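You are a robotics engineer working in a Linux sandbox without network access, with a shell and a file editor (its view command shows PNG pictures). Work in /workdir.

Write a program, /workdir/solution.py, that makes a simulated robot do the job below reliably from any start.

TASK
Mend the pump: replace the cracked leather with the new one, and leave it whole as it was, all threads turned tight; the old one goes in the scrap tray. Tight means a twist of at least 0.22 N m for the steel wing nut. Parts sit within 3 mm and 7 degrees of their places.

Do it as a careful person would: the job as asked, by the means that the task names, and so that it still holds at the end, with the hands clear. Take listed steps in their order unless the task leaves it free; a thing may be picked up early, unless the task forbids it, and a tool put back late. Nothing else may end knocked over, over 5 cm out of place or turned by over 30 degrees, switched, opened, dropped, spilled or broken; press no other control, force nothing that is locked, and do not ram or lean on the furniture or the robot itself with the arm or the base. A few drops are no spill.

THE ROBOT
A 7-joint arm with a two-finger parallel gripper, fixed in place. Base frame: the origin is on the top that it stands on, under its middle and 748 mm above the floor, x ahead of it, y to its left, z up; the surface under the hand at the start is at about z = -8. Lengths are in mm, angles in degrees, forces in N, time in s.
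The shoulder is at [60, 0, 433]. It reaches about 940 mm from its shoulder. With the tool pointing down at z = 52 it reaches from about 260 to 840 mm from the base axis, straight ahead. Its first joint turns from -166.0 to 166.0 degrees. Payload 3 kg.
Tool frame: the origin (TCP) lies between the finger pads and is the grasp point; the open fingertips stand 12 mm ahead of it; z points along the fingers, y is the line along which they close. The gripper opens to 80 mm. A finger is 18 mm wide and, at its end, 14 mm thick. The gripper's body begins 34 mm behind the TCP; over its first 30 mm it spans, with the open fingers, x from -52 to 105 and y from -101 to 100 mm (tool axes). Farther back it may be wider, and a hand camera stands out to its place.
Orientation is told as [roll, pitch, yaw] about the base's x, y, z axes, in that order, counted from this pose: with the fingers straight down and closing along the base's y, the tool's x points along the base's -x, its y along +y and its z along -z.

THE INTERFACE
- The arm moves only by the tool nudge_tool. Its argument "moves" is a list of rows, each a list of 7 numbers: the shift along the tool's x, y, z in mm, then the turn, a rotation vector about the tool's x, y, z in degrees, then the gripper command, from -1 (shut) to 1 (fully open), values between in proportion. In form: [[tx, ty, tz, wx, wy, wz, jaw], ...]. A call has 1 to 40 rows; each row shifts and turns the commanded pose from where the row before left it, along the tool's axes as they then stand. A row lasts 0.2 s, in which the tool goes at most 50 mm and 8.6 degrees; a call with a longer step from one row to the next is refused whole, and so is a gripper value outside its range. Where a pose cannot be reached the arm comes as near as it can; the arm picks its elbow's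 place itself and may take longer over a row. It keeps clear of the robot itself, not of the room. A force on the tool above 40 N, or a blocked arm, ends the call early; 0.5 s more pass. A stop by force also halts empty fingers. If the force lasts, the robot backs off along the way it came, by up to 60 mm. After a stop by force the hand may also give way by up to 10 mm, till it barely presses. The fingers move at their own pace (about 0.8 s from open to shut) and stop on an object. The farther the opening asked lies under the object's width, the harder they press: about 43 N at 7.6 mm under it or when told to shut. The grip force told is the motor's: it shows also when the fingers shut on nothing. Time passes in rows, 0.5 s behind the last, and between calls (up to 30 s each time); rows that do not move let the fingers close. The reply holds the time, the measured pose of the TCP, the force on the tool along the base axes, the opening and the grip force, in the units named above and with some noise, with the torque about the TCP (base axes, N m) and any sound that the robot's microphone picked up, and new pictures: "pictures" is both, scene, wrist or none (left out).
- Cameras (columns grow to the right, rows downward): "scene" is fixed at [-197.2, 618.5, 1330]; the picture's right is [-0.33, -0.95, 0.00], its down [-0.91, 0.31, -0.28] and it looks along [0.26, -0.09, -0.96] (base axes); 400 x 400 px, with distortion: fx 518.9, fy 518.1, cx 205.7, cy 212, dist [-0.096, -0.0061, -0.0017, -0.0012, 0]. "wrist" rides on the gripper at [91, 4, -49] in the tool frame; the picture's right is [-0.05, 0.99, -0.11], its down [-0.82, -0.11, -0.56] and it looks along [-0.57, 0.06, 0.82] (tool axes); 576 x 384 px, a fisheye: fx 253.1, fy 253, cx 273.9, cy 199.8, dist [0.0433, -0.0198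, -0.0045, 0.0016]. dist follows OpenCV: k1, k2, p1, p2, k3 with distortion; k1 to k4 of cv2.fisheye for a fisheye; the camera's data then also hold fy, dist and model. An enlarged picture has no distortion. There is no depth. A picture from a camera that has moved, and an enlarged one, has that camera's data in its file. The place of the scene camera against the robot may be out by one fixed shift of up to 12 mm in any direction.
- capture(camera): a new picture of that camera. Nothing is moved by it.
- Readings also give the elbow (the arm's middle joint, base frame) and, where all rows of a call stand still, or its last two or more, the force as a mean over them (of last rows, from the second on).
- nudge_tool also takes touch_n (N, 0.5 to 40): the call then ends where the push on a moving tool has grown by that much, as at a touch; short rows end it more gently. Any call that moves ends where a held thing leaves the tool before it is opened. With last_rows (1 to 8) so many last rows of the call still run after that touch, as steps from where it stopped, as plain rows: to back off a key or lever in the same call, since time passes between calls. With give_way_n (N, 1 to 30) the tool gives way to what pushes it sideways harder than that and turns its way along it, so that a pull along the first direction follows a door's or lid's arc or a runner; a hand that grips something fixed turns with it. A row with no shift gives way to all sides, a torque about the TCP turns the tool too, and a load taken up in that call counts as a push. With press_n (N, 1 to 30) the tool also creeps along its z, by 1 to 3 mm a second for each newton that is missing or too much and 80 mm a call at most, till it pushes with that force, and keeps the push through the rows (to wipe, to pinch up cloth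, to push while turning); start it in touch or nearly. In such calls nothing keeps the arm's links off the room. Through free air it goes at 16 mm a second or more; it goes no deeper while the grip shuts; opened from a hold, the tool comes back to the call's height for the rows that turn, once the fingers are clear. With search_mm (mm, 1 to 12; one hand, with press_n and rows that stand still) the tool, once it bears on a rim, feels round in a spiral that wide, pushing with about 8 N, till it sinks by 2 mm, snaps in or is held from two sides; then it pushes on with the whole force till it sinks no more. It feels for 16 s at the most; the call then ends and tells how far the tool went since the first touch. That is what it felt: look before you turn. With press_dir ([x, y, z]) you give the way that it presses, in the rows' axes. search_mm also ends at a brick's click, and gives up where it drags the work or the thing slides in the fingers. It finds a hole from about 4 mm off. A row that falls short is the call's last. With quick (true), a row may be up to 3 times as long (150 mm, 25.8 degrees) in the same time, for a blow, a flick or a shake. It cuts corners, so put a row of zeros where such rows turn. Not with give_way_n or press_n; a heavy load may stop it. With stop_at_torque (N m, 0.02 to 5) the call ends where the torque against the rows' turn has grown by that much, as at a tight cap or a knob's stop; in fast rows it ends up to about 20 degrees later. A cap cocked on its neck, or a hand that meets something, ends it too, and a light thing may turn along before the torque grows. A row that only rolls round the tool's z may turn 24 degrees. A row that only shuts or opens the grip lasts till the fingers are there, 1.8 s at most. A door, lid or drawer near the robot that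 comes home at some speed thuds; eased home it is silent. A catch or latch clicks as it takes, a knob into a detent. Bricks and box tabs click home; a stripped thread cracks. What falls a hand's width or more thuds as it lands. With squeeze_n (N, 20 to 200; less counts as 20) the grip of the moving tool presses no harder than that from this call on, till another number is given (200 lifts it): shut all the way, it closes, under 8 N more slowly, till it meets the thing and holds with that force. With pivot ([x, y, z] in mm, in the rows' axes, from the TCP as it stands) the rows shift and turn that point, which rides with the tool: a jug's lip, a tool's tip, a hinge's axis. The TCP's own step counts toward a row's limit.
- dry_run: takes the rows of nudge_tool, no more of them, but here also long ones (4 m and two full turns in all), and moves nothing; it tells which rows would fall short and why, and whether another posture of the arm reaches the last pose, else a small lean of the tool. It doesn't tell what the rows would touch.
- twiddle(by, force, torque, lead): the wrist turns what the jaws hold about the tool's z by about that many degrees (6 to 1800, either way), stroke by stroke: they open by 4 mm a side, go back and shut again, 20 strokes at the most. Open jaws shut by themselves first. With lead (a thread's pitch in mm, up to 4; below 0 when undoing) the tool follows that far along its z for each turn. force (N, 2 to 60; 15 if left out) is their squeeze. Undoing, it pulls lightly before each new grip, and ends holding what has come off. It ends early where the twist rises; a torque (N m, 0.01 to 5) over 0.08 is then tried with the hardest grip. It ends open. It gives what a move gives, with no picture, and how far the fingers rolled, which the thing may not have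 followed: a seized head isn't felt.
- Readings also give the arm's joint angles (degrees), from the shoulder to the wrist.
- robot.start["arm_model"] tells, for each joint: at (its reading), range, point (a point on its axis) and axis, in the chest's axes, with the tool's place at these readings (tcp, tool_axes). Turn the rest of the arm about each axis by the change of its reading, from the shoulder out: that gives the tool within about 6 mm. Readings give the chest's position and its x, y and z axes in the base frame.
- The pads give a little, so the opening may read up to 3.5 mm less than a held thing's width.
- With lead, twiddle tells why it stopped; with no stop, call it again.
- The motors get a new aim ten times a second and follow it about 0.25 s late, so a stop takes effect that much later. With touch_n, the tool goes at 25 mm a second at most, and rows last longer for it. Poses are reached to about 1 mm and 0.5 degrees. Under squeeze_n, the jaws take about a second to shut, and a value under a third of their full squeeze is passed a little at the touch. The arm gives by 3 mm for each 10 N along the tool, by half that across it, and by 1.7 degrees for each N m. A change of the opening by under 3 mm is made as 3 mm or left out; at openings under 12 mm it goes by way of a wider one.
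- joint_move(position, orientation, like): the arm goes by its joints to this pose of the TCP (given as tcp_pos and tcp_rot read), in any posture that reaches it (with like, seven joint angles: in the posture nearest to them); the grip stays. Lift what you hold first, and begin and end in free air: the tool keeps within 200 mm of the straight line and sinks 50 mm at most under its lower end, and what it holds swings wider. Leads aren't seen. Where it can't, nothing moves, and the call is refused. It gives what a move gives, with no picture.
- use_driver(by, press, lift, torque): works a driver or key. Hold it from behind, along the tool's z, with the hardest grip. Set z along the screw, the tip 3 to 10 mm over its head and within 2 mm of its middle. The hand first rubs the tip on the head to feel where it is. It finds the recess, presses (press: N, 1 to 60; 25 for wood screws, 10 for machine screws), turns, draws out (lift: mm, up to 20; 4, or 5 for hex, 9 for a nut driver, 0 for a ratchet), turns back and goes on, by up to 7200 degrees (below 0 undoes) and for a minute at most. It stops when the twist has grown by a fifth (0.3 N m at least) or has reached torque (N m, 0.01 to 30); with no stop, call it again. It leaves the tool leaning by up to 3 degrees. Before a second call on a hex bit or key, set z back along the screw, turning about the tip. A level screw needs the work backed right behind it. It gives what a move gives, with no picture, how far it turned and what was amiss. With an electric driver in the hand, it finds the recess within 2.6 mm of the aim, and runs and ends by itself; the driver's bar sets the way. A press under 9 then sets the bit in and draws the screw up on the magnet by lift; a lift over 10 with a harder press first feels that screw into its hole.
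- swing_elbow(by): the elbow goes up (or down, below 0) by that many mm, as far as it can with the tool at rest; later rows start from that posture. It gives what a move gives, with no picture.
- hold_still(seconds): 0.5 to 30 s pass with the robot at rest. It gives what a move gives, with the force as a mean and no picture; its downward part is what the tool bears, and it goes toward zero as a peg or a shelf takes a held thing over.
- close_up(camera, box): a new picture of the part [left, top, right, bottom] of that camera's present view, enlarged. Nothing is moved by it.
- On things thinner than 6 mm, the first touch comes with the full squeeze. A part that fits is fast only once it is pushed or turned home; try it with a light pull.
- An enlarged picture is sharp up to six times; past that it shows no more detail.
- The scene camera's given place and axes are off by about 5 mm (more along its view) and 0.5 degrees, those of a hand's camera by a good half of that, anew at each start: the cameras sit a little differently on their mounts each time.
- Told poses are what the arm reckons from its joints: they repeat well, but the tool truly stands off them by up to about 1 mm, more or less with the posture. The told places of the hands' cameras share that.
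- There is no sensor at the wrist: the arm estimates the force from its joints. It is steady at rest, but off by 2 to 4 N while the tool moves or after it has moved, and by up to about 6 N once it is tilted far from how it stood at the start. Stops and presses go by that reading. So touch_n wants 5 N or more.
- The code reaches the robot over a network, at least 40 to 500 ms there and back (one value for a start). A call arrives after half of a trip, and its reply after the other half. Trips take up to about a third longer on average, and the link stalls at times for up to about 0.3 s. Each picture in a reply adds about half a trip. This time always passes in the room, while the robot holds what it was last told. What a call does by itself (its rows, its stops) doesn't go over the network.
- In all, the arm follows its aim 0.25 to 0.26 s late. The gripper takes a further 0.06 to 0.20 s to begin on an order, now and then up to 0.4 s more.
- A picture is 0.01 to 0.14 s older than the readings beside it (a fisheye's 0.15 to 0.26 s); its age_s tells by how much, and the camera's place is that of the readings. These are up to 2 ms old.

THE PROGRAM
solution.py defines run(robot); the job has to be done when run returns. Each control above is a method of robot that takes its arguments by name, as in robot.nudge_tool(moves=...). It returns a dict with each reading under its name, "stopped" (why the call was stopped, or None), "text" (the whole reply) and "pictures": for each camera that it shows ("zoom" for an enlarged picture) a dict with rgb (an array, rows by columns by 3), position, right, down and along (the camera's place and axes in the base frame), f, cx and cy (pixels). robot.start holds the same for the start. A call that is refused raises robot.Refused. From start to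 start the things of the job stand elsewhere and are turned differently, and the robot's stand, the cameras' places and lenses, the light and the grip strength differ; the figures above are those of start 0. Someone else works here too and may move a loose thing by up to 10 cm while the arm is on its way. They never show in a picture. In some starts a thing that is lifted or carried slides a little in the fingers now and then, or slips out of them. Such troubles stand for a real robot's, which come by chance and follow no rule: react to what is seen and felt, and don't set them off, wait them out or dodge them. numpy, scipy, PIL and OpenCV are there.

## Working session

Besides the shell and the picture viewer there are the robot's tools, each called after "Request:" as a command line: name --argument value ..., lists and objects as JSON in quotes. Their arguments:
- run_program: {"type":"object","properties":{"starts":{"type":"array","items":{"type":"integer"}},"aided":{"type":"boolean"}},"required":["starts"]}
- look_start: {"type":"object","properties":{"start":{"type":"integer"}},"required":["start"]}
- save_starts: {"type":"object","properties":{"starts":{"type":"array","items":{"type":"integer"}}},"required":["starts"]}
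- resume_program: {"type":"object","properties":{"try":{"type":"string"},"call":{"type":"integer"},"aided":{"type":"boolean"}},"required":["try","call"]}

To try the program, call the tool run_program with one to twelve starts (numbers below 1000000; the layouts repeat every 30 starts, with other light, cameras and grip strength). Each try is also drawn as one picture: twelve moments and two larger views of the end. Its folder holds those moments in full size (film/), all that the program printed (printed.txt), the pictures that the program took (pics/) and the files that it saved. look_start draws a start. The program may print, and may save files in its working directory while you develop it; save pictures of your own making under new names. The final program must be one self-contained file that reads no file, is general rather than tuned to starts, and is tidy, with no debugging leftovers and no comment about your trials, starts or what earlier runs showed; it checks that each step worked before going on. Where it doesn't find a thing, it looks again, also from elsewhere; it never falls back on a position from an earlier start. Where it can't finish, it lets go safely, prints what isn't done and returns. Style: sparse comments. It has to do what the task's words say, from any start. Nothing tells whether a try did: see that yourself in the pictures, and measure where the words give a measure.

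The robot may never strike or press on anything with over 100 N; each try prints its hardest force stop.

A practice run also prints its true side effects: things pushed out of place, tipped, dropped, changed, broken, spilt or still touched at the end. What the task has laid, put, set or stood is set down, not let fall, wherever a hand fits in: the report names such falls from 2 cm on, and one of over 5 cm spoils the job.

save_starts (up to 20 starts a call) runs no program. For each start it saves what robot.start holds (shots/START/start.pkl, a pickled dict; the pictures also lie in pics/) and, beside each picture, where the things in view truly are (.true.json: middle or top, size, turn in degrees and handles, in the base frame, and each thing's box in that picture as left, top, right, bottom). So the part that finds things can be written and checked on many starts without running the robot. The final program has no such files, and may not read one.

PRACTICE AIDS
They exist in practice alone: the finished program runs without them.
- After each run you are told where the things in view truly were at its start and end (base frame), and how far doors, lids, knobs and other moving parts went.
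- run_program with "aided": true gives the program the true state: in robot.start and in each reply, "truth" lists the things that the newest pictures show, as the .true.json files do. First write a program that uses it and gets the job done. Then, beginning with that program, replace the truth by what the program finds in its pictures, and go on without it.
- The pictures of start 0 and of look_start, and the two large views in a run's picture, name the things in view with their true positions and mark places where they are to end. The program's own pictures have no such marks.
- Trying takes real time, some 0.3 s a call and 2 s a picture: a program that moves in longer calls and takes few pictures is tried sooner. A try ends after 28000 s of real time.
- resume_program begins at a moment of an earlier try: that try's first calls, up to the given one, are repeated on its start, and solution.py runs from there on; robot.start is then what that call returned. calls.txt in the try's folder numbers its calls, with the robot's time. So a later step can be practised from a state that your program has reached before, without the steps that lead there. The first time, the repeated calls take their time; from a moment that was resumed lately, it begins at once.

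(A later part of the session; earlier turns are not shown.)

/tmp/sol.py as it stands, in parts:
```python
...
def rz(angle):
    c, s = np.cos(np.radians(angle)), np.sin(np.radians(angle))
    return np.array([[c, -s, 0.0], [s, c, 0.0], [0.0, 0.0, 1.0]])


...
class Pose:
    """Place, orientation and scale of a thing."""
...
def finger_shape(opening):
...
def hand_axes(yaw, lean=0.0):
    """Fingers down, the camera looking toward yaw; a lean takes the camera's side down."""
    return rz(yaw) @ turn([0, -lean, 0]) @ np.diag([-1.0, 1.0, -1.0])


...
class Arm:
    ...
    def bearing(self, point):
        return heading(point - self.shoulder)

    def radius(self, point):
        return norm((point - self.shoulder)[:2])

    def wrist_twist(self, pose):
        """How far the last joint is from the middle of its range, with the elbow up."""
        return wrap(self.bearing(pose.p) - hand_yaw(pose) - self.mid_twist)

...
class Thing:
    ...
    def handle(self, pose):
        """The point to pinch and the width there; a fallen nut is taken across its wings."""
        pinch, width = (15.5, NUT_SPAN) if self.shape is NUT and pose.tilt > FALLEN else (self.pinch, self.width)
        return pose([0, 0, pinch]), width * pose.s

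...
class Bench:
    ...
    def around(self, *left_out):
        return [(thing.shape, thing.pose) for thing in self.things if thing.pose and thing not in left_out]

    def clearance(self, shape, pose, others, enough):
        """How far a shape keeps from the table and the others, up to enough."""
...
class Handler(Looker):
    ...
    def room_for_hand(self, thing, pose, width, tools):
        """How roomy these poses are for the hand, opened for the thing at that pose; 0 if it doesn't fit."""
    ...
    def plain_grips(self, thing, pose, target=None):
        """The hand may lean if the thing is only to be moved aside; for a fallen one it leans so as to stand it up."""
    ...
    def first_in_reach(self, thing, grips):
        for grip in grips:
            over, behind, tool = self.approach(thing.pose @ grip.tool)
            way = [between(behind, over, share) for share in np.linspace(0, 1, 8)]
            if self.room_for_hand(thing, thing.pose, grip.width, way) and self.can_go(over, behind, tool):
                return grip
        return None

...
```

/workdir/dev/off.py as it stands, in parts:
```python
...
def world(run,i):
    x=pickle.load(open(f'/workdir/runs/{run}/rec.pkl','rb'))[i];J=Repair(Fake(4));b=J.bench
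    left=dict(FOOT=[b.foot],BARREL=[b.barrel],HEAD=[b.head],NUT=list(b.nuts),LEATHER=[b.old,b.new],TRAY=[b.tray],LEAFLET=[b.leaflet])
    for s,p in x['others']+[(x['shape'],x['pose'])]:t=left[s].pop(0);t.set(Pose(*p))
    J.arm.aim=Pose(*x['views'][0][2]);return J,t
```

```bash
cd /workdir && cat src/20_shape.py src/30_parts.py src/40_view.py src/50_fit.py
```

```text
# ---------------------------------------------------------------- shapes

class Solid:
    """A convex body lofted through rings of corners, with points along its edges."""

    def __init__(self, rings, spacing=3.0, cavities=(), drawn=True):
        v = np.array(rings, float)
        beside = np.roll(v, -1, 1)
        self.middle = v.mean((0, 1))
        self.radius = np.linalg.norm(v - self.middle, axis=2).max()
        self.corners = v.reshape(-1, 3)
        self.cavities = cavities
        walls = unit(np.cross(beside[1:] - v[:-1], v[1:] - beside[:-1]))
        walls *= np.sign(np.sum(walls * (v[:-1] - self.middle), 2))[..., None]
        caps = unit(np.cross(v, beside).sum(1))[[0, -1]]
        caps *= np.sign(np.sum(caps * (v[[0, -1], 0] - self.middle), 1))[:, None]
        self.normals = np.vstack([walls.reshape(-1, 3), caps])
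        self.offsets = np.sum(self.normals * np.vstack([v[:-1].reshape(-1, 3), v[[0, -1], 0]]), 1)
        self._loft = v, beside, walls, caps, spacing
        self.edges = [self.edge_points(1), *[cavity.edge_points(-1) for cavity in cavities]] if drawn else []

    def edge_points(self, side):
        """Rows of place, direction and the normals of the two faces that meet there."""
        v, beside, walls, caps, spacing = self._loft
        walls = side * walls
        ends = np.broadcast_to(caps[:, None], (2, v.shape[1], 3))
        faces = np.concatenate([ends[:1], walls, ends[1:]])
        around = np.stack([v, beside, faces[:-1], faces[1:]], 2).reshape(-1, 4, 3)
        along = np.stack([v[:-1], v[1:], walls, np.roll(walls, 1, 1)], 2).transpose(1, 0, 2, 3).reshape(-1, 4, 3)
        edges = np.vstack([around, along])
        length = np.linalg.norm(edges[:, 1] - edges[:, 0], axis=1)
        total = np.cumsum(length)
        marks = np.arange(0.47 * spacing, total[-1], spacing)
        index = np.searchsorted(total, marks)
        share = 1 - (total[index] - marks) / length[index]
        points = edges[index]
        run = points[:, 1] - points[:, 0]
        points[:, 0] += share[:, None] * run
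        points[:, 1] = unit(run)
        return points

    def distances(self, points):
        outside = (points @ self.normals.T - self.offsets).max(1)
        within = [(cavity.offsets - points @ cavity.normals.T)[:, :-1].min(1) for cavity in self.cavities]
        return np.max([outside, *within], 0)

    def span(self, points, ways, inset):
        slope = ways @ self.normals.T
        slope[np.abs(slope) < 1e-9] = 1e-9
        t = (self.offsets - inset - points @ self.normals.T) / slope
        return np.where(slope < 0, t, 0).max(1).clip(0), np.where(slope > 0, t, 1e6).min(1)

    def hides(self, points, ways, lengths, inset):
        to_middle = self.middle - points
        ahead = np.sum(to_middle * ways, 1).clip(0)
        near = np.flatnonzero(np.sum(to_middle ** 2, 1) - ahead ** 2 < (self.radius - min(inset, 0)) ** 2)
        hidden = np.zeros(len(points), bool)
        if len(near):
            enter, leave = self.span(points[near], ways[near], inset)
            leave = np.minimum(leave, lengths[near])
            depth = leave - enter
            for cavity in self.cavities:
                a, b = cavity.span(points[near], ways[near], -abs(inset) - 0.05)
                depth -= (np.minimum(b, leave) - np.maximum(a, enter)).clip(0)
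            hidden[near] = depth > 0.02
        return hidden


class Shape:
    def __init__(self, *solids):
        self.solids = solids
        edges = np.vstack([e for solid in solids for e in solid.edges] or [np.zeros((0, 4, 3))])
        self.points, self.ways, self.face_a, self.face_b = edges.transpose(1, 0, 2)
        self.crease = np.sum(self.face_a * self.face_b, 1) < 0.83
        self.corners = np.vstack([solid.corners for solid in solids])
        self.middle = (self.corners.min(0) + self.corners.max(0)) / 2
        self.radius = np.linalg.norm(self.corners - self.middle, axis=1).max()
        probes = np.vstack([self.corners, *[solid.edge_points(1)[:, 0] for solid in solids]])
        self.probes = probes[np.unique(probes // np.clip(self.radius / 12, 4, 15), axis=0, return_index=True)[1]]

    def hides(self, pose, points, eye, inset=0.15):
        back = pose.inverse()
        points = back(points)
        ways, lengths = unit(back(eye) - points), np.linalg.norm(back(eye) - points, axis=1)
        hidden = np.zeros(len(points), bool)
        for solid in self.solids:
            hidden |= solid.hides(points, ways, lengths, inset)
        return hidden

    def distance(self, pose, points, least):
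        """A lower bound of how near the points come to the shape, if that is nearer than least."""
        points = pose.inverse()(points)
        for solid in self.solids:
            near = points[np.linalg.norm(points - solid.middle, axis=1) < solid.radius + least / pose.s]
            if len(near):
                least = min(least, pose.s * solid.distances(near).min())
        return least

    def visible(self, pose, eye, others=(), most=100000):
        """Indices of the edge points that show from the eye: outlines and creases."""
        sight = unit(pose.inverse()(eye) - self.points)
        a, b = np.sum(sight * self.face_a, 1), np.sum(sight * self.face_b, 1)
        index = np.flatnonzero(((a > 0) != (b > 0)) | (self.crease & (np.minimum(a, b) > 0.12)))
        if len(index) > most:
            index = index[np.linspace(0, len(index) - 1, most).astype(int)]
        index = index[~self.hides(pose, pose(self.points[index]), eye)]
        for shape, place in others:
            index = index[~shape.hides(place, pose(self.points[index]), eye)]
        return index


def lathe(profile, centre=(0, 0), sides=40, squash=1.0, **options):
    a = np.arange(sides) * 2 * np.pi / sides
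    rings = [np.stack([centre[0] + r * np.cos(a), centre[1] + squash * r * np.sin(a), np.full(sides, z)], 1)
             for r, z in profile]
    return Solid(rings, **options)


def box_ring(x, y, z):
    return [(x[0], y[0], z), (x[1], y[0], z), (x[1], y[1], z), (x[0], y[1], z)]


def block(x, y, z, **options):
    return Solid([box_ring(x, y, level) for level in z], **options)


def rod(start, end, radius, **options):
    """A round bar in the plane x = 0, between two (y, z) points."""
    start, end = np.array([0, *start], float), np.array([0, *end], float)
    across = np.cross(unit(end - start), [1, 0, 0])
    a = np.arange(16)[:, None] * np.pi / 8
    ring = radius * (np.cos(a) * [1, 0, 0] + np.sin(a) * across)
    return Solid([start + ring, end + ring], **options)


def rounded_ring(half_x, half_y, radius, z):
    ring = []
    for quarter, (sx, sy) in enumerate([(1, 1), (-1, 1), (-1, -1), (1, -1)]):
        for a in np.radians(90 * quarter + np.linspace(0, 90, 5)):
            ring.append((sx * (half_x - radius) + radius * np.cos(a), sy * (half_y - radius) + radius * np.sin(a), z))
    return ring


# ---------------------------------------------------------------- the things
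# Nominal sizes; the real ones are measured as a scale. Each part has its origin under its axis.

SLAB_TOP, SOCKET_TOP, STUD_X, STUD_TOP, PLATE_BOTTOM, NUT_SPAN = 26.2, 49.8, 58.0, 147.3, 14.0, 41.6
LEATHER_SEAT, BARREL_SEAT, HEAD_SEAT, NUT_SEAT, KNOB_TOP = 40.0, 44.0, 110.0, 134.4, 188.0
FALLEN = 40.0


def foot_solids():
    rim = [(5.6 * (1 - np.sin(a)), 5.6 * (1 - np.cos(a))) for a in np.radians([10, 30, 60, 90])]
    rim += [(inset, SLAB_TOP - z) for inset, z in rim[::-1]]
    socket = lathe([(25.5, LEATHER_SEAT), (25.5, 47.9)])
    chamfer = lathe([(25.5, 47.9), (27.6, SOCKET_TOP)])
    solids = [Solid([rounded_ring(90 - inset, 60 - inset, 5.6 - inset, z) for inset, z in rim], 4),
              lathe([(34, SLAB_TOP), (34, SOCKET_TOP)], sides=28, cavities=(socket, chamfer)),
              rod((50, 14.3), (87.9, 14.3), 9.4)]
    for x in (-STUD_X, STUD_X):
        solids.append(lathe([(3.83, SLAB_TOP), (3.83, STUD_TOP - 0.85), (3, STUD_TOP)], (x, 0), 16, spacing=2))
        solids.append(lathe([(8.9, SLAB_TOP), (8.9, 33)], (x, 0), 6))
    return solids


def barrel_solids(z=0.0):
    return [lathe([(25, z), (25, z + 80)], spacing=2, cavities=[lathe([(22.6, z), (22.6, z + 80)], spacing=2)])]


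def head_solids(z=0.0):
    holes = [lathe([(4.9, z + 14), (4.9, z + 23.5)], (x, 0), 16, spacing=1) for x in (-STUD_X, STUD_X)]
    spout = [(-15, z + 33.8), (-42.3, z + 33.9), (-52, z + 28.9), (-57.9, z + 17.3)]
    return [block((-74, 74), (-26.9, 26.9), (z + 14, z + 23.5), spacing=2, cavities=holes),
            lathe([(18.55, z), (20, z + 4), (20, z + 14)], sides=28),
            lathe([(23.1, z + 23.5), (23.1, z + 39.8), (5.55, z + 52)], sides=28),
            lathe([(4, z + 50), (4, z + 60)], sides=12),
            lathe([(10.4, z + 57.9), (14, z + 61.1), (14, z + 73.9), (9.95, z + 78)], sides=28, spacing=2),
            *[rod(a, b, 6.55) for a, b in zip(spout, spout[1:])]]


def nut_solids():
    wing = [(7, 2.2), (13.8, 4.2), (20.9, 13.1), (20.7, 22), (12.4, 22), (7, 11.6)]
    hole = lathe([(4.35, 0), (4.35, 11.6)], sides=20, spacing=1)
    return [lathe([(9.04, 0), (9.04, 11.6)], sides=28, spacing=1, cavities=[hole]),
            *[Solid([[(side * r, y, z) for r, z in wing] for y in (-1.87, 1.87)], 1) for side in (-1, 1)]]


def leather_solids(squash=1.0):
    return [lathe([(23.5, 0), (25, 4)], squash=squash, spacing=2),
            lathe([(9, 4), (9, 20.4), (7.4, 22)], sides=28, squash=squash, spacing=1.2)]


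def tray_shape(half_x, half_y):
    def rings(*levels):
        return [rounded_ring(half_x - inset, half_y - inset, 13 - inset, z) for inset, z in levels]

    return Shape(Solid(rings((3, 0), (0.5, 4), (0, 28)), cavities=[Solid(rings((12, 4), (6, 6.5), (3.5, 11), (3, 28)))]))


@functools.lru_cache(None)
def finger_shape(opening):
    solids = []
    for side in (-1, 1):
        y = side * (opening / 2 + np.array([(0, 9.45), (9.45, 14.45), (8.05, 15.6), (16.5, 24.4), (13, 26.5)]))
        solids += [block((-8.5, 8.5), y[0], (-5.75, 9.85), spacing=1),
                   block((-8.5, 8.5), y[1], (-5.75, 9.85), spacing=1),
                   Solid([box_ring((-8.85, 8.85), y[2], -5.75), box_ring((-10.4, 10.4), y[3], -21)], 1.5),
                   block((-10.7, 10.7), y[4], (-38, -20), drawn=False)]
    return Shape(*solids)


def wrist_shape(camera):
    """The hand with its camera and the arm's last link."""
    housing = Solid([camera(box_ring((-20, 20), (-16.5, 16.5), z)) for z in (-36, 0)])
    return Shape(*HAND.solids, housing, block((20, 100), (-18, 18), (-115, -65)), lathe([(46, -105), (46, -260)], sides=12))


FOOT = Shape(*foot_solids())
BARREL = Shape(*barrel_solids())
HEAD = Shape(*head_solids())
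NUT = Shape(*nut_solids())
PUMP = Shape(*foot_solids(), *barrel_solids(BARREL_SEAT), *head_solids(HEAD_SEAT))
LEATHER = Shape(*leather_solids())
PINCHED_LEATHER = Shape(*leather_solids(0.89))
WEIGHT = Shape(LEATHER.solids[1])
SPOUT = Shape(*HEAD.solids[-3:])
PIPES = Shape(FOOT.solids[2], *PUMP.solids[-3:])
NIPS = {NUT: [(0, 0, 7), (0, 0, 12), (-14, 0, 13), (14, 0, 13)], LEATHER: [(0, 0, 3), (0, 0, 15)],
        BARREL: [(0, 0, z) for z in (8, 24, 40, 56, 72)], HEAD: [(0, 0, 66), (0, 0, 30), (0, 0, 8), (0, -35, 34)]}
TRAY = tray_shape(65.5, 55.5)
LEAFLET = Shape(Solid([box_ring((-210, 210), (-96, -93), 1), box_ring((-210, 210), (40, 43), 264)], 8),
                Solid([box_ring((-150, 150), (-92, 97), 0), box_ring((-150, 150), (42, 45), 255)], drawn=False))
HAND = Shape(Solid([box_ring((-19, 19), (-100, 100), -34), box_ring((-31, 31), (-102, 102), -100)], 14),
             block((-52, -20), (-20, 20), (-85, -45), spacing=14))
WRIST_SWING = Shape(lathe([(110, -50), (150, -20), (150, 50)], sides=20))
STAND = Shape(block((-200, 146), (-130, 218), (66, 100), drawn=False),
              lathe([(95, 100), (95, 520)], (45, 0), 12, drawn=False),
              lathe([(38, 100), (38, 900)], (-160, 180), 12, drawn=False))


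# ---------------------------------------------------------------- pictures

class View:
    """A picture with its camera; mount is how the true camera sits against the told one."""

    def __init__(self, picture, mount=None):
        self.data = picture
        self.rgb = np.asarray(picture["rgb"])
        self.size = np.array(self.rgb.shape[1::-1])
        self.focal = np.array([picture["f"], picture.get("fy", picture["f"])])
        self.centre = np.array([picture["cx"], picture["cy"]])
        axes = np.array([picture["right"], picture["down"], picture["along"]], float).T
        self.told = Pose(picture["position"], Rotation.from_matrix(axes).as_matrix())
        self.camera = self.told @ mount if mount else self.told
        self.tool = None
        self.blockers = []
        self.tone = cv2.GaussianBlur(np.log(self.rgb.astype(np.float32) + 20), (0, 0), 1.0)
        self._edge_maps = {}

    def project(self, points, camera=None):
        camera = camera or self.camera
        q = (np.asarray(points) - camera.p) @ camera.R
        xy, z = q[..., :2], q[..., 2:]
        model, k = self.data.get("model"), self.data.get("dist")
        if model == "fisheye":
            r = np.linalg.norm(xy, axis=-1, keepdims=True) + 1e-9
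            t = np.arctan2(r, z)
            flat = xy * t / r * np.polyval([k[3], k[2], k[1], k[0], 1], np.minimum(t * t, 2.5))
        else:
            flat = xy / np.maximum(z, 1e-3)
            if model == "radial":
                r2 = np.minimum(np.sum(flat ** 2, -1, keepdims=True), 1.5)
                skew = np.array([k[3], k[2]])
                flat = flat * (np.polyval([k[4], k[1], k[0], 1], r2) + 2 * (flat.clip(-2, 2) @ skew)[..., None]) + r2 * skew
        return flat * self.focal + self.centre

    def shows(self, pixels, margin=3):
        inside = np.all((pixels >= margin) & (pixels <= self.size - 1 - margin), -1)
        if self.data.get("model") == "fisheye":
            inside &= np.linalg.norm(pixels - self.centre, axis=-1) < 1.11 * self.focal[0]
        return inside

    def pixels_per_mm(self, point):
        across = unit(np.cross(point - self.camera.p, self.camera.R[:, 1]))
        return norm(self.project(point + across) - self.project(point))

    def sample(self, pixels, image=None):
        pixels = np.asarray(pixels, np.float32)
        grid = pixels.reshape(len(pixels), -1, 2)
        values = cv2.remap(self.tone if image is None else image, grid, None, cv2.INTER_LINEAR,
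                           borderMode=cv2.BORDER_REPLICATE)
        return values.reshape(*pixels.shape[:-1], -1)

    def outline(self, shape, pose, others=(), most=100000):
        """Visible edge points of a shape: their indices, pixels and normals in the picture."""
        index = shape.visible(pose, self.camera.p, [*others, *self.blockers], most)
        pixels = self.project(pose(shape.points[index]))
        run = self.project(pose(shape.points[index] + 0.2 * shape.ways[index])) - pixels
        return index, pixels, unit(run[:, ::-1] * [1, -1])

    def nearest_edges(self, pixels, normals, reach):
        """Along each normal, the way to the likeliest edge and how distinct that is (0 to 1)."""
        steps = np.arange(-int(2 * reach) - 3, int(2 * reach) + 4)
        line = pixels[:, None] + steps[None, :, None] * normals[:, None]
        aside = (normals[:, ::-1] * [1, -1])[:, None]
        strips = [self.sample(line + k * aside) for k in (-2, 0, 2)]
        profile = sum(strips) / 3
        slope = np.linalg.norm(profile[:, 2:] - profile[:, :-2], axis=2) / 2
        skew = np.linalg.norm(strips[2] - strips[0], axis=2)[:, 2:-2] / 4
        left, mid, right = slope[:, :-2], slope[:, 1:-1], slope[:, 2:]
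        peak = (mid > left) & (mid >= right) & (skew < 0.5 * mid)
        place = steps[2:-2] + (0.5 * (left - right) / np.minimum(left - 2 * mid + right, -1e-9)).clip(-0.5, 0.5)
        clear = peak * mid ** 2 / (mid ** 2 + (0.012 + 2.5 * np.percentile(slope, 30)) ** 2)
        best = np.argmax(clear ** 2 * np.exp(-0.5 * (place / reach) ** 2), 1)
        rows = np.arange(len(pixels))
        return place[rows, best], clear[rows, best]

    def edge_maps(self, slack):
        """For eight directions, how near each pixel lies to such an edge; slack is in pixels."""
        level = int(np.clip(np.round(3 * np.log2(slack)), 0, 12))
        if level not in self._edge_maps:
            slack = 2 ** (level / 3)
            zoom = min(1.0, 2.2 / slack)
            tone = cv2.resize(self.tone, None, fx=zoom, fy=zoom, interpolation=cv2.INTER_AREA)
            gx, gy = (cv2.Sobel(tone, -1, *order, scale=1 / 8) for order in ((1, 0), (0, 1)))
            along, across = np.sum(gx * gx - gy * gy, 2), 2 * np.sum(gx * gy, 2)
            power, angle = np.hypot(along, across), np.arctan2(across, along) / 2
            grid = np.dstack(np.meshgrid(np.arange(tone.shape[1]), np.arange(tone.shape[0])))
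            normal = np.dstack([np.cos(angle), np.sin(angle)])
            crest = np.all([power >= self.sample(grid + side * normal, power)[..., 0] for side in (-1, 1)], 0)
            clear = crest * power / (power + (0.015 + 2.5 * np.sqrt(np.percentile(power, 35))) ** 2)
            maps = []
            for way in np.arange(8) * np.pi / 8:
                edges = (clear * np.cos(angle - way) ** 16).astype(np.float32)
                near = np.minimum(cv2.GaussianBlur(edges, (0, 0), slack * zoom) * 2.5 * slack * zoom, 1)
                maps.append(np.pad(near - cv2.GaussianBlur(near, (0, 0), 4 * slack * zoom), 1))
            self._edge_maps[level] = np.array(maps), zoom
        return self._edge_maps[level]

    def plan(self, points, others=()):
        """The tones seen at a grid of points, and which of them are in sight."""
        pixels = self.project(points)
        seen = self.shows(pixels) & (unit(points - self.camera.p) @ self.camera.R[:, 2] > 0.3)
        for shape, place in [*others, *self.blockers]:
            seen[seen] = ~shape.hides(place, points[seen], self.camera.p, -3)
        return self.sample(pixels), seen


# ---------------------------------------------------------------- finding shapes in pictures

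def grid_of(reach, step, rise=0.0, rise_step=None):
    """Shifts that fill a disc, or a drum if they also rise."""
    def ticks(extent, gap):
        return gap * np.arange(-int(extent / gap), int(extent / gap) + 1)

    shifts = np.array(list(itertools.product(ticks(reach, step), ticks(reach, step), ticks(rise, rise_step or step))))
    return shifts[np.hypot(shifts[:, 0], shifts[:, 1]) <= reach + step / 2].astype(float)


def search(views, shape, poses, shifts, slack, others=()):
    """Each pose at the shift where its edges best meet the pictures', as (score, pose), the best first."""
    found = []
    for pose in poses:
        scores, count = np.zeros(len(shifts)), 15
        for view in views:
            maps, zoom = view.edge_maps(slack * view.pixels_per_mm(pose(shape.middle)))
            index, _, normals = view.outline(shape, pose, others, most=220)
            ways = np.round(np.arctan2(normals[:, 1], normals[:, 0]) * 8 / np.pi).astype(int) % 8
            pixels = (view.project(pose(shape.points[index]) + shifts[:, None]) + 0.5) * zoom + 1
            columns, rows = pixels.clip(0, np.array(maps.shape[:0:-1]) - 1).astype(int).transpose(2, 0, 1)
            scores += maps[ways, rows, columns].sum(1)
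            count += len(index)
        found.append((scores.max() / count, pose.moved(shifts[scores.argmax()])))
    return sorted(found, key=lambda hit: -hit[0])


class Guess:
    """A pose under refinement. spread: how far shift, turn and scale may be off, in the axes of frame."""

    def __init__(self, shape, pose, views, spread, frame=None):
        self.shape, self.first, self.views, self.spread = shape, pose, views, np.array(spread, float) + 1e-5
        self.frame = frame or Pose(pose.p)
        self.change = np.zeros(7)
        self.support = 0.0

    @property
    def pose(self):
        change = Pose(self.change[:3], turn(self.change[3:6]), 1 + self.change[6])
        return self.frame @ change @ self.frame.inverse() @ self.first

    def match(self, view, reach, others):
        """Edge points, the gradient of their pixels across the edge, their misfit in mm and its weight."""
        pose = self.pose
        index, pixels, normals = view.outline(self.shape, pose, others, most=900)
        shown = view.shows(pixels, 5)
        if shown.sum() < 6:
            return None
        points, pixels, normals = pose(self.shape.points[index[shown]]), pixels[shown], normals[shown]
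        gradient = np.stack([np.sum(normals * (view.project(points + step) - pixels), 1) * 10
                             for step in 0.1 * np.eye(3)], 1)
        scale = np.linalg.norm(gradient, axis=1) + 1e-9
        reach = np.clip(reach * np.median(scale), 1, 25)
        misfit, clear = view.nearest_edges(pixels, normals, reach)
        noise = np.hypot(0.7, 0.17 * scale)
        weight = clear / (1 + (misfit / (0.7 * reach)) ** 2) / (3 * noise)
        return points, gradient, misfit, weight, clear / (1 + (misfit / (1.8 * noise)) ** 4)


def motion_rows(points, gradient, frame):
    lever = points - frame.p
    return np.hstack([gradient @ frame.R, np.radians(np.cross(lever, gradient)) @ frame.R,
                      np.sum(lever * gradient, 1, keepdims=True)])


def fit(guesses, reaches, others=(), mount=None):
    """Pulls the guesses' edges onto the pictures', and with them the guess of the camera's mount if given."""
    unknowns = [*guesses, mount] if mount else guesses
    stiffness = np.concatenate([guess.spread for guess in unknowns]) ** -2
    for reach in reaches:
        normal = np.diag(stiffness)
        pull = -stiffness * np.concatenate([guess.change for guess in unknowns])
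        for i, guess in enumerate(guesses):
            around = [*others, *[(other.shape, other.pose) for other in guesses if other is not guess]]
            agreement = [np.zeros(8)]
            for view in guess.views:
                matched = guess.match(view, reach, around)
                if matched:
                    points, gradient, misfit, weight, agrees = matched
                    rows = np.zeros((len(points), len(pull)))
                    rows[:, 7 * i:7 * i + 7] = motion_rows(points, gradient, guess.frame)
                    if mount:
                        rows[:, -7:] = -motion_rows(points, gradient, view.camera)
                    rows *= weight[:, None]
                    normal += rows.T @ rows
                    pull += rows.T @ (weight * misfit)
                    agreement.append(agrees)
            agreement = np.concatenate(agreement)
            guess.support = float(agreement.sum() / max(len(agreement), 60 * len(guess.views)))
        for guess, step in zip(unknowns, np.linalg.solve(normal, pull).reshape(-1, 7)):
            guess.change += step
        for view in mount.views if mount else ():
            view.camera = view.told @ mount.pose


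def locate(views, shape, poses, shifts, slack, spread, others=(), frame=None, tries=2):
    """Searches for a shape and refines the likeliest hits; gives the guess that the pictures support best."""
    guesses = [Guess(shape, pose, views, spread, frame)
               for _, pose in search(views, shape, poses, shifts, slack, others)[:tries]]
    for guess in guesses:
        fit([guess], np.maximum(slack * np.array([1.5, 1.5, 1, 1, 0.6, 0.4, 0.3]), 0.35), others)
    return max(guesses, key=lambda guess: guess.support)


def table_grid(z):
    x, y = np.meshgrid(np.arange(-450, 950, CELL), np.arange(-950, 950, CELL))
    return np.dstack([x, y, np.full_like(x, z)])


def blobs(points, values, seen, size):
    """The grid's points where the values stand out over a patch of that size, the plainest first."""
    def mean(width):
        cover = cv2.GaussianBlur(seen.astype(np.float32), (0, 0), width / CELL)
        return cv2.GaussianBlur((values * seen).astype(np.float32), (0, 0), width / CELL) / (cover + 1e-3), cover

    (inner, cover), (outer, _) = mean(0.25 * size), mean(0.8 * size)
    contrast = (inner - outer) * cover
    peaks = (contrast == cv2.dilate(contrast, np.ones((9, 9)))) & (contrast > 0.01)
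    peaks &= np.hypot(points[..., 0], points[..., 1]) < 900
    return points[peaks][np.argsort(-contrast[peaks])]


class TableMap:
    """How unlike bare table each cell looks, in the view that shows it most like it."""

    def __init__(self, views, centre):
        self.points = table_grid(centre[2])
        near = np.linalg.norm(self.points - centre, axis=2) < 330
        self.odd = np.full(near.shape, np.inf)
        for view in views:
            tones, seen = view.plan(self.points)
            if (seen & near).sum() > 1500:
                tones = np.log(np.exp(tones) - 15)
                some = tones[seen & near][::23]
                alike = self.difference(some[:, None] - some) < 0.1
                wood = np.median(some[alike[alike.sum(1).argmax()]], 0)
                self.odd[seen] = np.minimum(self.odd, self.difference(tones - wood))[seen]
        self.seen = np.isfinite(self.odd)
        self.odd = np.minimum(self.odd, 0.4).astype(np.float32)
        bare = cv2.medianBlur(self.odd, 3) < 0.17
        self.room = CELL * cv2.distanceTransform(bare.astype(np.uint8), cv2.DIST_L2, 5)

    @staticmethod
    def difference(tones):
        light = tones.mean(-1, keepdims=True)
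        return np.linalg.norm(tones - light, axis=-1) + 0.1 * np.abs(light[..., 0])

    def covers(self, point):
        """Whether the point lies on the table, as bare table close by shows."""
        return bool(np.any(self.room[np.linalg.norm(self.points - point, axis=2) < 125] > 30))

    def things(self, size, before=None):
        """Where something of that size stands out; with an earlier map, something that was not there then."""
        known = cv2.dilate(before.odd * before.seen, np.ones((3, 3))) if before else 0
        return blobs(self.points, (self.odd - known).clip(0), self.seen, size)


def turn_by_cut(views, pose):
    """The leather's pose turned so that the gap in its ring-shaped cut lies toward its y; None if that is hidden."""
    angles, radii = np.radians(np.arange(360)), np.arange(12.75, 19, 0.25)[:, None]
    ring = pose(np.dstack(np.broadcast_arrays(radii * np.cos(angles), radii * np.sin(angles), 4.0)))
    evidence = np.zeros(360)
    for view in views:
        tones, seen = view.plan(ring, [(WEIGHT, pose)])
        light, seen = tones.mean(2), seen[len(radii) // 2]
        line = (np.minimum(light[:-12], light[12:]) - light[6:-6]).max(0)
        if seen.sum() > 150 and np.median(line[seen]) > 0.05:
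            evidence += seen * (np.clip(line / np.median(line[seen]), 0, 0.7) - 0.35)
    gap = uniform_filter1d(evidence, 58, mode="wrap")
    return pose.moved(spin=pose.R[:, 2] * wrap(gap.argmin() - 90)) if gap.min() < -0.04 else None
```

```bash
cd /workdir && cat dev/spy.py dev/off.py dev/ed.py; cat tr.sh ln.sh cy.sh lg.sh; cat dev/t6.py
```

```text
import pickle,time,traceback
np.set_printoptions(precision=1,suppress=True,linewidth=200)
LOG=open('log.txt','w');REC=[];DEPTH=[0];LIMIT=[2600]
def L(*a): print(' '*DEPTH[0]+' '.join(str(x) for x in a),file=LOG);LOG.flush()
class Spy:
    def __init__(s,r): s.r=r;s.start=r.start;s.Refused=r.Refused;s.n=0;s.truth=r.start.get('truth') or [];s.t0=time.time();s.clock=0
    def __getattr__(s,name):
        f=getattr(s.r,name)
        def call(**k):
            s.n+=1
            if s.clock>LIMIT[0]:raise SystemError('dev time limit')
            try:r=f(**k)
            except s.Refused as e: L('#',s.n,name,'REFUSED',str(e)[:200]);raise
            for p in (r.get('pictures') or {}).values():p['n']=s.n;s.truth=r.get('truth') or []
            if 'tcp_pos' in r:
                s.clock=r['clock']
                ex=['touch' if "row's line" in l else l[:220] for l in r['text'].split('\n') if not l.startswith(('clock','tcp_','force:','wrist_torque','opening','grip_force','joint angles','elbow','chest','joints allow','stops so far','mean force'))]
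                L('#',s.n,name[:5],len(k.get('moves',[])),{a:b for a,b in k.items() if a not in('moves','position','orientation','like')} or '','t',r['clock'],r['tcp_pos'],r['tcp_rot'],'F',r['force'],'Tz',r['wrist_torque'][2],'o',r['opening'],'g',r['grip_force'],*ex,'j%d,%d,%d'%tuple(r['joint angles'][i] for i in(2,4,5)))
            elif name=='dry_run' and 'short' in r['text']:L('#',s.n,'dry',r['text'][:150].replace('\n',' '))
            return r
        return call
NAMES={id(FOOT):'hand pump foot',id(PUMP):'hand pump foot',id(BARREL):'brass pump barrel',id(HEAD):'blue pump head',id(NUT):'steel wing nut',id(LEATHER):'leather',id(PINCHED_LEATHER):'leather',id(TRAY):'scrap',id(LEAFLET):'leaflet'}
SH={id(v):k for k,v in list(globals().items()) if isinstance(v,Shape)}
def err(shape,pose):
    m=pose((FOOT if shape is PUMP else shape).middle)
    c=[t for t in SPY.truth if NAMES.get(id(shape),'scrap') in t['name']]
    if not c:return 'at %s yaw %.0f'%(m,pose.yaw)
    t=min(c,key=lambda t:norm(m-t.get('centre',t.get('top'))))
    return 'err %s yaw %.1f tilt %.1f/%s'%(m-t.get('centre',t.get('top')),wrap(pose.yaw-t['yaw'],180 if shape in(NUT,TRAY) else 360),pose.tilt,t.get('tilt'))
P3=lambda p:p and (p.p,p.R,p.s)
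_locate=locate
def locate(views,shape,poses,shifts,slack,spread,others=(),frame=None,**k):
    t=time.process_time();g=_locate(views,shape,poses,shifts,slack,spread,others,frame,**k)
    L('LOC',len(REC),SH.get(id(shape),'TRAY'),'held %s'%frame.inverse()(g.pose.p) if frame else 'moved %s'%(g.pose.p-poses[0].p),[v.data.get('n') for v in views],'sup %.2f'%g.support,err(shape,g.pose),'cpu %.1f'%(time.process_time()-t))
    REC.append(dict(views=[({a:b for a,b in v.data.items() if a!='rgb'},P3(v.camera),P3(v.tool)) for v in views],o=JOB.arm.opening,blockers=[[(SH.get(id(s),'TRAY'),P3(p)) for s,p in v.blockers[2:]] for v in views],shape=SH.get(id(shape),'TRAY'),poses=[P3(p) for p in poses],shifts=shifts.astype(np.float32),slack=slack,spread=spread,others=[(SH.get(id(s),'TRAY'),P3(p)) for s,p in others],frame=P3(frame),pose=P3(g.pose),support=g.support,truth=SPY.truth))
    return g
def traced(cls,name):
    f=cls.__dict__[name]
    def g(self,*a,**k):
        L('>',name,*[x.name if isinstance(x,Thing) else round(x,1) for x in a if isinstance(x,(Thing,int,float))]);DEPTH[0]+=1
        try:
            r=f(self,*a,**k)
            if isinstance(r,Grip):L('=','plain' if r.plain else 'ODD',round(r.width),r.tool.p)
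            elif isinstance(r,(bool,float,tuple,np.bool_)) and not(name=='visit' and r):L('=',r)
            return r
        except Exception as e:
            if not hasattr(e,'told'):
                e.told=1;L('!!',type(e).__name__,e)
                if not isinstance(e,Trouble):L(traceback.format_exc())
            raise
        finally:DEPTH[0]-=1
    setattr(cls,name,g)
for c in(Looker,Handler,Repair):
    for n,f in list(c.__dict__.items()):
        if type(f).__name__=='function' and n not in('__init__','lifted_clear','picture','measure','look_twice','look_round','steps','attempt','draw_back','see_in_pump','route','can_go','go','look','approach','room_for_hand','likely_places','tool_for','feel_load','grips','plain_grips','odd_grips','is_handy','first_in_reach','spot','confirm'):traced(c,n)
_init=Looker.__init__
def init(self,robot):
    global JOB
    JOB=self;_init(self,robot)
Looker.__init__=init
_run=run
def run(robot):
    global SPY
    SPY=Spy(robot)
    try:_run(SPY)
    except Exception as e:
        L(traceback.format_exc());print(type(e).__name__,*[getattr(x,'name',x) for x in e.args])
    L('END real %.0f cpu %.0f clock %.0f calls %d'%(time.time()-SPY.t0,time.process_time(),SPY.clock,SPY.n))
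    pickle.dump(REC,open('rec.pkl','wb'))
from dv import *
class Fake:
    Refused=KeyError
    def __init__(s,n): s.start=pickle.load(open(f'/workdir/shots/{n}/start.pkl','rb'))
    def dry_run(s,moves): return {'text':''}
def world(run,i):
    x=pickle.load(open(f'/workdir/runs/{run}/rec.pkl','rb'))[i];J=Repair(Fake(4));b=J.bench
    left=dict(FOOT=[b.foot],BARREL=[b.barrel],HEAD=[b.head],NUT=list(b.nuts),LEATHER=[b.old,b.new],TRAY=[b.tray],LEAFLET=[b.leaflet])
    for s,p in x['others']+[(x['shape'],x['pose'])]:t=left[s].pop(0);t.set(Pose(*p))
    J.arm.aim=Pose(*x['views'][0][2]);return J,t
import glob
def path(f):return glob.glob('/workdir/src/'+f+'*')[0]
def sub(f,a,b):
    f=path(f);t=open(f).read();assert t.count(a)==1,(f,a,t.count(a));open(f,'w').write(t.replace(a,b))
def cut(f,a,b,new):
    f=path(f);t=open(f).read();assert t.count(a)==1,(f,a,t.count(a));i=t.index(a);j=t.index(b,i+1) if b else len(t);open(f,'w').write(t[:i]+new+t[j:])
#!/bin/bash
# tr.sh RUN : troubles of all starts
for d in /workdir/runs/$1_start*; do echo "== $(basename $d) $(tail -1 $d/log.txt)"; grep -nE '!!|REFUSED|force on|thud|crack[s ]|sound|blocked|short' $d/log.txt | grep -v 'dry would' | grep -v '> ' | sed -E "s/: +/: /; s/nudge //; s/, /,/g; s/'//g" | cut -c1-${2:-210} | head -${3:-12}; done
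#!/bin/bash
# ln.sh RUN FROM TO [width] [filter]
sed -n "$2,$3p" /workdir/runs/$1/log.txt | grep -E "${5:-.}" | sed -E "s/^ +//; s/nudge //; s/, /,/g; s/'//g; s/(\.[0-9]{2})[0-9]+/\1/g; s/ +/ /g; s/; the commanded pose is now the measured one//; s/the torque grew by the amount asked/TORQUE/; s/ \(1 is at the shoulder\)//; s/np.float64//g" | cut -c1-${4:-190}
#!/bin/bash
# cy.sh RUN : compact outcome of drop cycles
for d in /workdir/runs/$1_start*; do echo -n "$(basename $d | sed 's/.*start//'): "; grep -nE '!!|force on|> make_room' $d/log.txt | sed -E "s/: *!! /:/; s/(first|second) wing nut/N/g; s/pump's head/H/; s/barrel/B/; s/new leather/L/; s/cracked leather/O/; s/ row.*//; s/Lost the (.*) is not.*/lost\1/; s/Trouble the hand cannot get at the /noget/; s/.*RECOVERED.*/OK|/; s/FAILED.*/FAIL|/; s/DROP /D/; s/SystemError.*/T/; s/Trouble the //; s/: *> make_room.*/:room/; s/: *#.*force on.*/:FORCE/" | awk -F: '{k=$NF; if(k!=p && !(k~/^lost/ && p~/^D/)) printf "%s ",$0; p=k}'; echo; done
#!/bin/bash
# lg.sh RUN FROM_PATTERN [N] [filter]
sed -n "/$2/,\$p" /workdir/runs/$1/log.txt | grep -E "${4:-.}" | head -${3:-60} | sed -E "s/^ +//; s/nudge //; s/, /,/g; s/'//g; s/ cpu [0-9.]+//; s/(\.[0-9]{2})[0-9]+/\1/g; s/ +/ /g; s/; the commanded pose is now the measured one//; s/the torque grew by the amount asked/TORQUE/" | cut -c1-${5:-190}
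from off import *
from fails import fails
for run,i in fails('033','032'):
    J,t=world(run,i);t0=time.time();g=J.any_grip(t);n=len(list(J.odd_grips(t)))
    print(run,t.name,'n',n,g and ('plain' if g.plain else 'odd','w %.0f'%g.width,g.tool.p,'y',g.tool.R[:,1],'tilt %.0f'%(t.pose@g.tool).tilt),'%.1fs'%(time.time()-t0))
```

```bash
cd /workdir && cat dev/dv.py; ./cy.sh 034 | grep -E '^(20|14|17):'; grep -n "LOC 4[0-2] \|LOC 3[7-9] " runs/034_start20/log.txt | cut -c1-200
```

```text
import sys,json,glob,pickle,time,os
for f in sorted(glob.glob('/workdir/src/*.py')): exec(compile(open(f).read(),f,'exec'))
from PIL import Image
np.set_printoptions(precision=2,suppress=True,linewidth=160)
def truth(n):
    T={}
    for c in('scene','wrist'):
        for t in json.load(open(f'/workdir/shots/{n}/pics/000_{c}.true.json'))['things']:T[t['name']]=t
    return T
def load(f):
    p=json.load(open(f[:-4]+'.json'));p['rgb']=np.array(Image.open(f).convert('RGB'));return p
def draw(v,items,k=1,text=None,most=100000):
    im=cv2.resize(v.rgb,None,fx=k,fy=k,interpolation=cv2.INTER_CUBIC);im=(255*(im/255)**0.8).astype(np.uint8)
    for i,(s,p) in enumerate(items):
        idx,px,n=v.outline(s,p,items[:i]+items[i+1:],most)
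        for q in px[v.shows(px)]: cv2.circle(im,tuple(np.round(((q+.5)*k-.5)*16).astype(int).tolist()),10,(0,255,0),-1,cv2.LINE_AA,4)
    if text is not None:cv2.putText(im,str(text),(4,20),0,.6,(255,0,0),2)
    return im
def save(ims,nc,f='/workdir/v/a.png',k=1):
    h=max(i.shape[0] for i in ims);w=max(i.shape[1] for i in ims)
    W=np.zeros((h*((len(ims)+nc-1)//nc),w*nc,3),np.uint8)
    for j,i in enumerate(ims): W[j//nc*h:j//nc*h+i.shape[0],j%nc*w:j%nc*w+i.shape[1]]=i
    Image.fromarray(cv2.resize(W,None,fx=k,fy=k,interpolation=cv2.INTER_AREA)).save(f)
def survey(f):
    d=pickle.load(open(f,'rb'));V=[]
    for pic,p,R in d['w']:
        v=View(pic,Pose(*d['m']));v.tool=Pose(p,R);v.blockers=[(HAND,v.tool),(finger_shape(d['o']),v.tool)];V.append(v)
    return V,Pose(*d['pump']),View(d['scene'])

def rec(run):
    R=pickle.load(open(f'/workdir/runs/{run}/rec.pkl','rb'));P=lambda t:t and Pose(*t)
    def get(i):
        x=dict(R[i]);V=[]
        for d,cam,tool in x['views']:
            f=picfile(run,d['n'])
            v=View(dict(d,rgb=np.array(Image.open(f).convert('RGB'))));v.camera=P(cam);v.tool=P(tool)
            if tool:v.blockers=[(HAND,v.tool),(finger_shape(x['o']),v.tool)]
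            if 'blockers' in x:v.blockers+=[(globals()[s],P(p)) for s,p in x['blockers'][len(V)]]
            else:v.blockers+=[(STAND,ORIGIN)]
            V.append(v)
        x.update(views=V,name=x['shape'],shape=globals()[x['shape']],poses=[P(p) for p in x['poses']],others=[(globals()[s],P(p)) for s,p in x['others']],frame=P(x['frame']),pose=P(x['pose']))
        return type('R',(),x)
    return R,get

def picfile(run,n):
    C=[int(l.split()[0]) for l in open(f'/workdir/runs/{run}/calls.txt') if 'capture' in l or 'close_up' in l]
    F=sorted([f for f in glob.glob(f'/workdir/runs/{run}/pics/*.png') if '/000_' not in f],key=lambda f:int(os.path.basename(f).split('_')[0]))
    n-=sum(int(l.split()[1])<n for l in open(f'/workdir/runs/{run}/log.txt') if ' REFUSED ' in l)
    return F[C.index(n)]

def wide(run,calls,o=30):
    R,get=rec(run);x=get(1);v0=x.views[0];mount=v0.told.inverse()@v0.camera;br=v0.tool.inverse()@v0.told;V=[]
    for n in calls:
        v=View(load(picfile(run,n)),mount);v.tool=v.told@br.inverse();v.blockers=[(HAND,v.tool),(finger_shape(o),v.tool),(STAND,ORIGIN)];V.append(v)
    return V
14: 715:DH OK| 845:DH OK| 978:DB OK| 1138:DB OK| 1267:arm does not reach 1357:room 1360:nogetL 1451:room 1454:nogetL 1545:room 1548:nogetL 1639:room 1642:nogetL 1733:room 1736:nogetL 1827:room 1830:nogetL 1831:FAIL| 
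17: 313:DN OK| 491:DN 1249:Trouble there is no room for the N OK| 1328:DN OK| 1425:DN 1471:room 1474:nogetN 1487:room 1490:nogetN 1503:room 1506:nogetN 1519:room 1522:nogetN 1536:room 1539:nogetN 1540:FAIL| 1701:T 
20: 318:DN OK| 645:hand finds no grip on the N 860:DN 918:hand does not get down to the N OK| 1019:DN OK| 1368:hand finds no grip on the N 1567:DN OK| 1733:DN 1818:T 
400:   LOC 37 NUT held [-0.3 -0.1 16.6] [288] sup 0.61 err [-1.2  0.2 -1.2] yaw 0.4 tilt 0.2/0 cpu 0.1
401:   LOC 38 NUT held [ 0.   0.  16.4] [288] sup 0.60 err [-1.1  0.  -1.1] yaw 0.1 tilt 0.2/0 cpu 0.1
413:  LOC 39 NUT moved [ 0.5 -0.3 -0. ] [296] sup 0.63 err [-0.1  0.1 -0.6] yaw -0.5 tilt 0.0/0 cpu 0.2
422:  LOC 40 NUT moved [ 0.1 -0.3 -0. ] [301] sup 0.60 err [-0.  -0.2 -0.6] yaw 0.2 tilt 0.0/0 cpu 0.1
429:  LOC 41 NUT moved [-0.1  0.  -0. ] [305] sup 0.70 err [-0.1 -0.1 -0.6] yaw -0.2 tilt 0.0/0 cpu 0.1
441:    LOC 42 NUT held [-0.3  0.  15.7] [313] sup 0.74 err [-0.3  0.4 -0.9] yaw -0.3 tilt 0.3/0 cpu 0.1
```

```bash
cd /workdir && ./ln.sh 034_start20 410 470 200
```

```text
# 293 1 t 532.3 [120.5,579.9,17.9] [0.0,0.1,131.1] F [0.4,-1.8,0.4] Tz 0.01 o 22.4 g 0.0 j11,-26,20
# 294 1 t 533.4 [120.5,579.9,17.9] [0.0,0.1,131.1] F [0.4,-1.7,0.5] Tz 0.01 o 30.4 g 0.1 j11,-26,20
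# 295 8 t 535.7 [120.3,579.8,122.6] [0.0,0.1,131.1] F [-1.1,-1.1,0.5] Tz -0.05 o 30.4 g 0.1 j17,-22,28
LOC 39 NUT moved [ 0.5 -0.3 -0. ] [296] sup 0.63 err [-0.1 0.1 -0.6] yaw -0.5 tilt 0.0/0 cpu 0.2
!! RECOVERED first wing nut
> fetch first wing nut
> rise
# 297 8 t 538.5 [120.8,579.5,307.3] [0.0,0.1,131.0] F [0.1,0.3,-1.9] Tz 0.08 o 30.4 g 0.1 j27,-10,47
# 298 joint 0 t 540.1 [120.4,579.9,307.9] [0.2,0.0,131.0] F [-0.3,0.3,0.1] Tz 0.01 o 30.4 g 0.2 j2,0,46
> size_up first wing nut
> visit 250 0
# 300 6 t 542.2 [120.6,589.2,197.8] [-0.1,-0.1,131.1] F [-1.0,-0.6,0.0] Tz 0.02 o 30.4 g 0.1 j3,-2,34
LOC 40 NUT moved [ 0.1 -0.3 -0. ] [301] sup 0.60 err [-0. -0.2 -0.6] yaw 0.2 tilt 0.0/0 cpu 0.1
= True
> any_grip first wing nut
= ODD 19 [-0. 0. 14.8]
> take first wing nut
# 303 1 t 544.1 [120.7,589.2,198.0] [-0.1,-0.1,131.1] F [-1.0,-0.6,0.1] Tz 0.03 o 30.4 g 0.0 j3,-2,34
# 304 5 t 545.8 [121.5,580.1,97.8] [-0.4,0.1,149.9] F [-0.2,0.1,-1.0] Tz 0.16 o 30.4 g 0.0 j4,-7,23
LOC 41 NUT moved [-0.1 0. -0. ] [305] sup 0.70 err [-0.1 -0.1 -0.6] yaw -0.2 tilt 0.0/0 cpu 0.1
# 306 1 t 547.1 [121.5,580.2,98.1] [0.1,0.2,149.9] F [-0.4,-0.2,-0.8] Tz 0.16 o 30.4 g 0.0 j4,-7,24
# 307 2 {touch_n: 8} t 550.2 [120.9,579.9,38.5] [0.1,0.2,149.9] F [0.0,-0.9,-0.9] Tz 0.22 o 30.4 g 0.1 j3,-9,19
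# 308 1 {touch_n: 8} t 551.9 [120.9,580.1,13.8] [0.1,0.2,149.4] F [0.0,-0.7,1.9] Tz 0.16 o 30.4 g 0.1 j3,-9,18
# 309 1 {squeeze_n: 60} t 553.0 [120.7,580.0,13.6] [0.1,0.2,149.4] F [0.1,-0.5,2.0] Tz 0.14 o 17.2 g 42.1 j3,-9,18
> lift 8 15
# 310 4 {touch_n: 15} t 554.5 [120.8,580.0,22.1] [0.1,0.2,149.4] F [0.4,0.3,0.9] Tz 0.01 o 17.2 g 41.9 j3,-9,18
= True
> park
> set_down
# 312 3 t 555.9 [119.7,580.4,43.4] [0.1,0.2,149.4] F [0.7,-1.0,0.4] Tz 0.18 o 17.2 g 41.7 j3,-7,20
> see_load
LOC 42 NUT held [-0.3 0. 15.7] [313] sup 0.74 err [-0.3 0.4 -0.9] yaw -0.3 tilt 0.3/0 cpu 0.1
= True
# 314 1 t 557.2 [120.9,579.8,33.7] [0.1,0.2,149.4] F [0.8,-0.4,-0.3] Tz 0.15 o 17.2 g 41.9 j3,-7,19
> lower
# 315 1 {touch_n: 8} t 558.3 [120.1,579.5,21.1] [0.1,0.2,149.4] F [1.5,0.3,-0.2] Tz 0.12 o 17.2 g 41.7 j3,-8,18
# 316 12 {touch_n: 6} t 561.0 [120.1,580.4,13.7] [0.1,0.2,149.4] F [1.3,0.4,0.6] Tz 0.14 o 17.2 g 41.9 touch j3,-8,18
= 0.36
> let_go -2.4
# 317 1 t 562.3 [120.1,580.3,13.7] [0.1,0.2,149.4] F [1.2,0.8,0.2] Tz 0.13 o 21.2 g 0.0 j3,-8,18
# 318 1 t 563.2 [120.1,579.9,17.1] [0.1,0.2,149.4] F [1.4,0.9,-0.7] Tz 0.03 o 21.2 g 0.1 j3,-8,18
# 319 1 t 564.3 [120.1,580.2,18.0] [0.1,0.2,149.4] F [0.8,0.8,-1.3] Tz 0.03 o 30.4 g 0.0 j3,-8,18
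# 320 6 t 566.2 [120.4,580.0,92.1] [0.1,0.2,149.4] F [-1.1,1.2,-1.9] Tz 0.01 o 30.4 g 0.0 j5,-8,23
LOC 43 NUT moved [ 0. -0.8 -0. ] [321] sup 0.60 err [-1.1 -0.3 -0.6] yaw -0.5 tilt 0.0/0 cpu 0.2
> rise
# 322 9 t 569.2 [121.0,579.1,307.2] [-0.1,0.1,149.4] F [-0.1,-1.9,0.2] Tz 0.06 o 30.4 g 0.1 j9,-3,46
> size_up first wing nut
> visit 250 0
# 324 6 t 571.3 [117.0,587.8,197.9] [-0.1,0.1,149.4] F [0.1,-0.7,-0.3] Tz 0.02 o 30.4 g 0.0 j6,-5,34
LOC 44 NUT moved [ 0.4 0.3 -0. ] [325] sup 0.55 err [-0.7 0. -0.6] yaw -0.4 tilt 0.0/0 cpu 0.1
= True
> any_grip first wing nut
= ODD 19 [-0. -0. 14.8]
> take first wing nut
# 327 1 t 573.1 [117.2,587.8,198.1] [-0.1,0.1,149.4] F [0.2,-0.8,-0.4] Tz 0.02 o 30.4 g 0.1 j6,-5,34
> rise
# 328 8 t 575.4 [121.0,580.0,307.6] [0.1,0.0,99.9] F [0.3,-1.6,0.0] Tz 0.06 o 30.4 g 0.2 j1,0,46
# 329 9 t 577.9 [119.9,579.8,88.3] [0.1,0.0,100.0] F [0.1,-2.5,0.5] Tz 0.05 o 30.4 g 0.1 j0,-1,22
LOC 45 NUT moved [-0.6 0.2 -0. ] [330] sup 0.73 err [-1.2 0.2 -0.6] yaw -0.5 tilt 0.0/0 cpu 0.1
# 331 1 t 579.2 [119.9,579.8,88.6] [0.1,0.0,100.0] F [0.2,-2.5,0.5] Tz 0.05 o 30.4 g 0.0 j0,-1,22
# 332 2 {touch_n: 8} t 581.9 [120.0,580.9,38.0] [0.1,0.0,100.0] F [-0.3,-0.9,0.0] Tz 0.09 o 30.4 g 0.0 j0,0,19
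```

```bash
cd /workdir/dev && cat > t7.py <<'E'
from off import *
J,t=world('034_start20',40)
print(t.name,t.pose.p,t.pose.yaw,t.pose.tilt,J.bench.level,J.arm.bearing(t.pose.p),J.arm.radius(t.pose.p))
pose=t.pose
for lean,shift in J.HOLDS:
  for yaw in pose.yaw+np.array([0,180]):
    pinch,width=t.handle(pose)
    R=hand_axes(yaw,lean);tool=Pose(pinch+rz(yaw)@shift-6*R[:,2],R)
    others=J.bench.around(t)
    print(lean,shift,'tw %.0f'%J.arm.wrist_twist(tool),'body %.1f'%J.bench.clearance(J.wrist,tool,others,25),'tips %.1f'%J.bench.clearance(finger_shape(round(width+11)),tool,others,8),J.room_for_hand(t,pose,width,[tool]))
print(J.first_in_reach(t,J.plain_grips(t,pose)))
E
python3 t7.py
```

```text
second wing nut [120.98 579.83  -2.39] 131.19890428977556 5.724741704126026e-05 -2.388322103735153 83.98777891664912 583.1402388539453
0 (0, 0, 0) tw -2 body 8.5 tips 4.7 13.651588166030745
0 (0, 0, 0) tw 178 body 25.0 tips 4.7 0
0 (0, 0, 2.5) tw -2 body 6.1 tips 7.2 13.648074064431855
0 (0, 0, 2.5) tw 178 body 25.0 tips 7.2 0
0 (0, 0, 5) tw -2 body 5.9 tips 8.0 14.242981789275726
0 (0, 0, 5) tw 178 body 25.0 tips 8.0 0
12 (0, 0, -0.5) tw -2 body 1.1 tips 2.6 0
12 (0, 0, -0.5) tw 178 body 25.0 tips 2.6 0
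22 (0, 0, -1) tw -2 body -11.9 tips 0.8 0
22 (0, 0, -1) tw 178 body 11.5 tips 0.8 0
30 (0, 0, -1.5) tw -2 body -15.8 tips -0.5 0
30 (0, 0, -1.5) tw 178 body -3.9 tips -0.5 0
31 (-3, 0, -2) tw -3 body -20.1 tips -1.1 0
31 (-3, 0, -2) tw 178 body -6.3 tips -1.1 0
33 (-5, 0, -2) tw -3 body -25.7 tips -1.3 0
33 (-5, 0, -2) tw 178 body -10.0 tips -1.3 0
None
```

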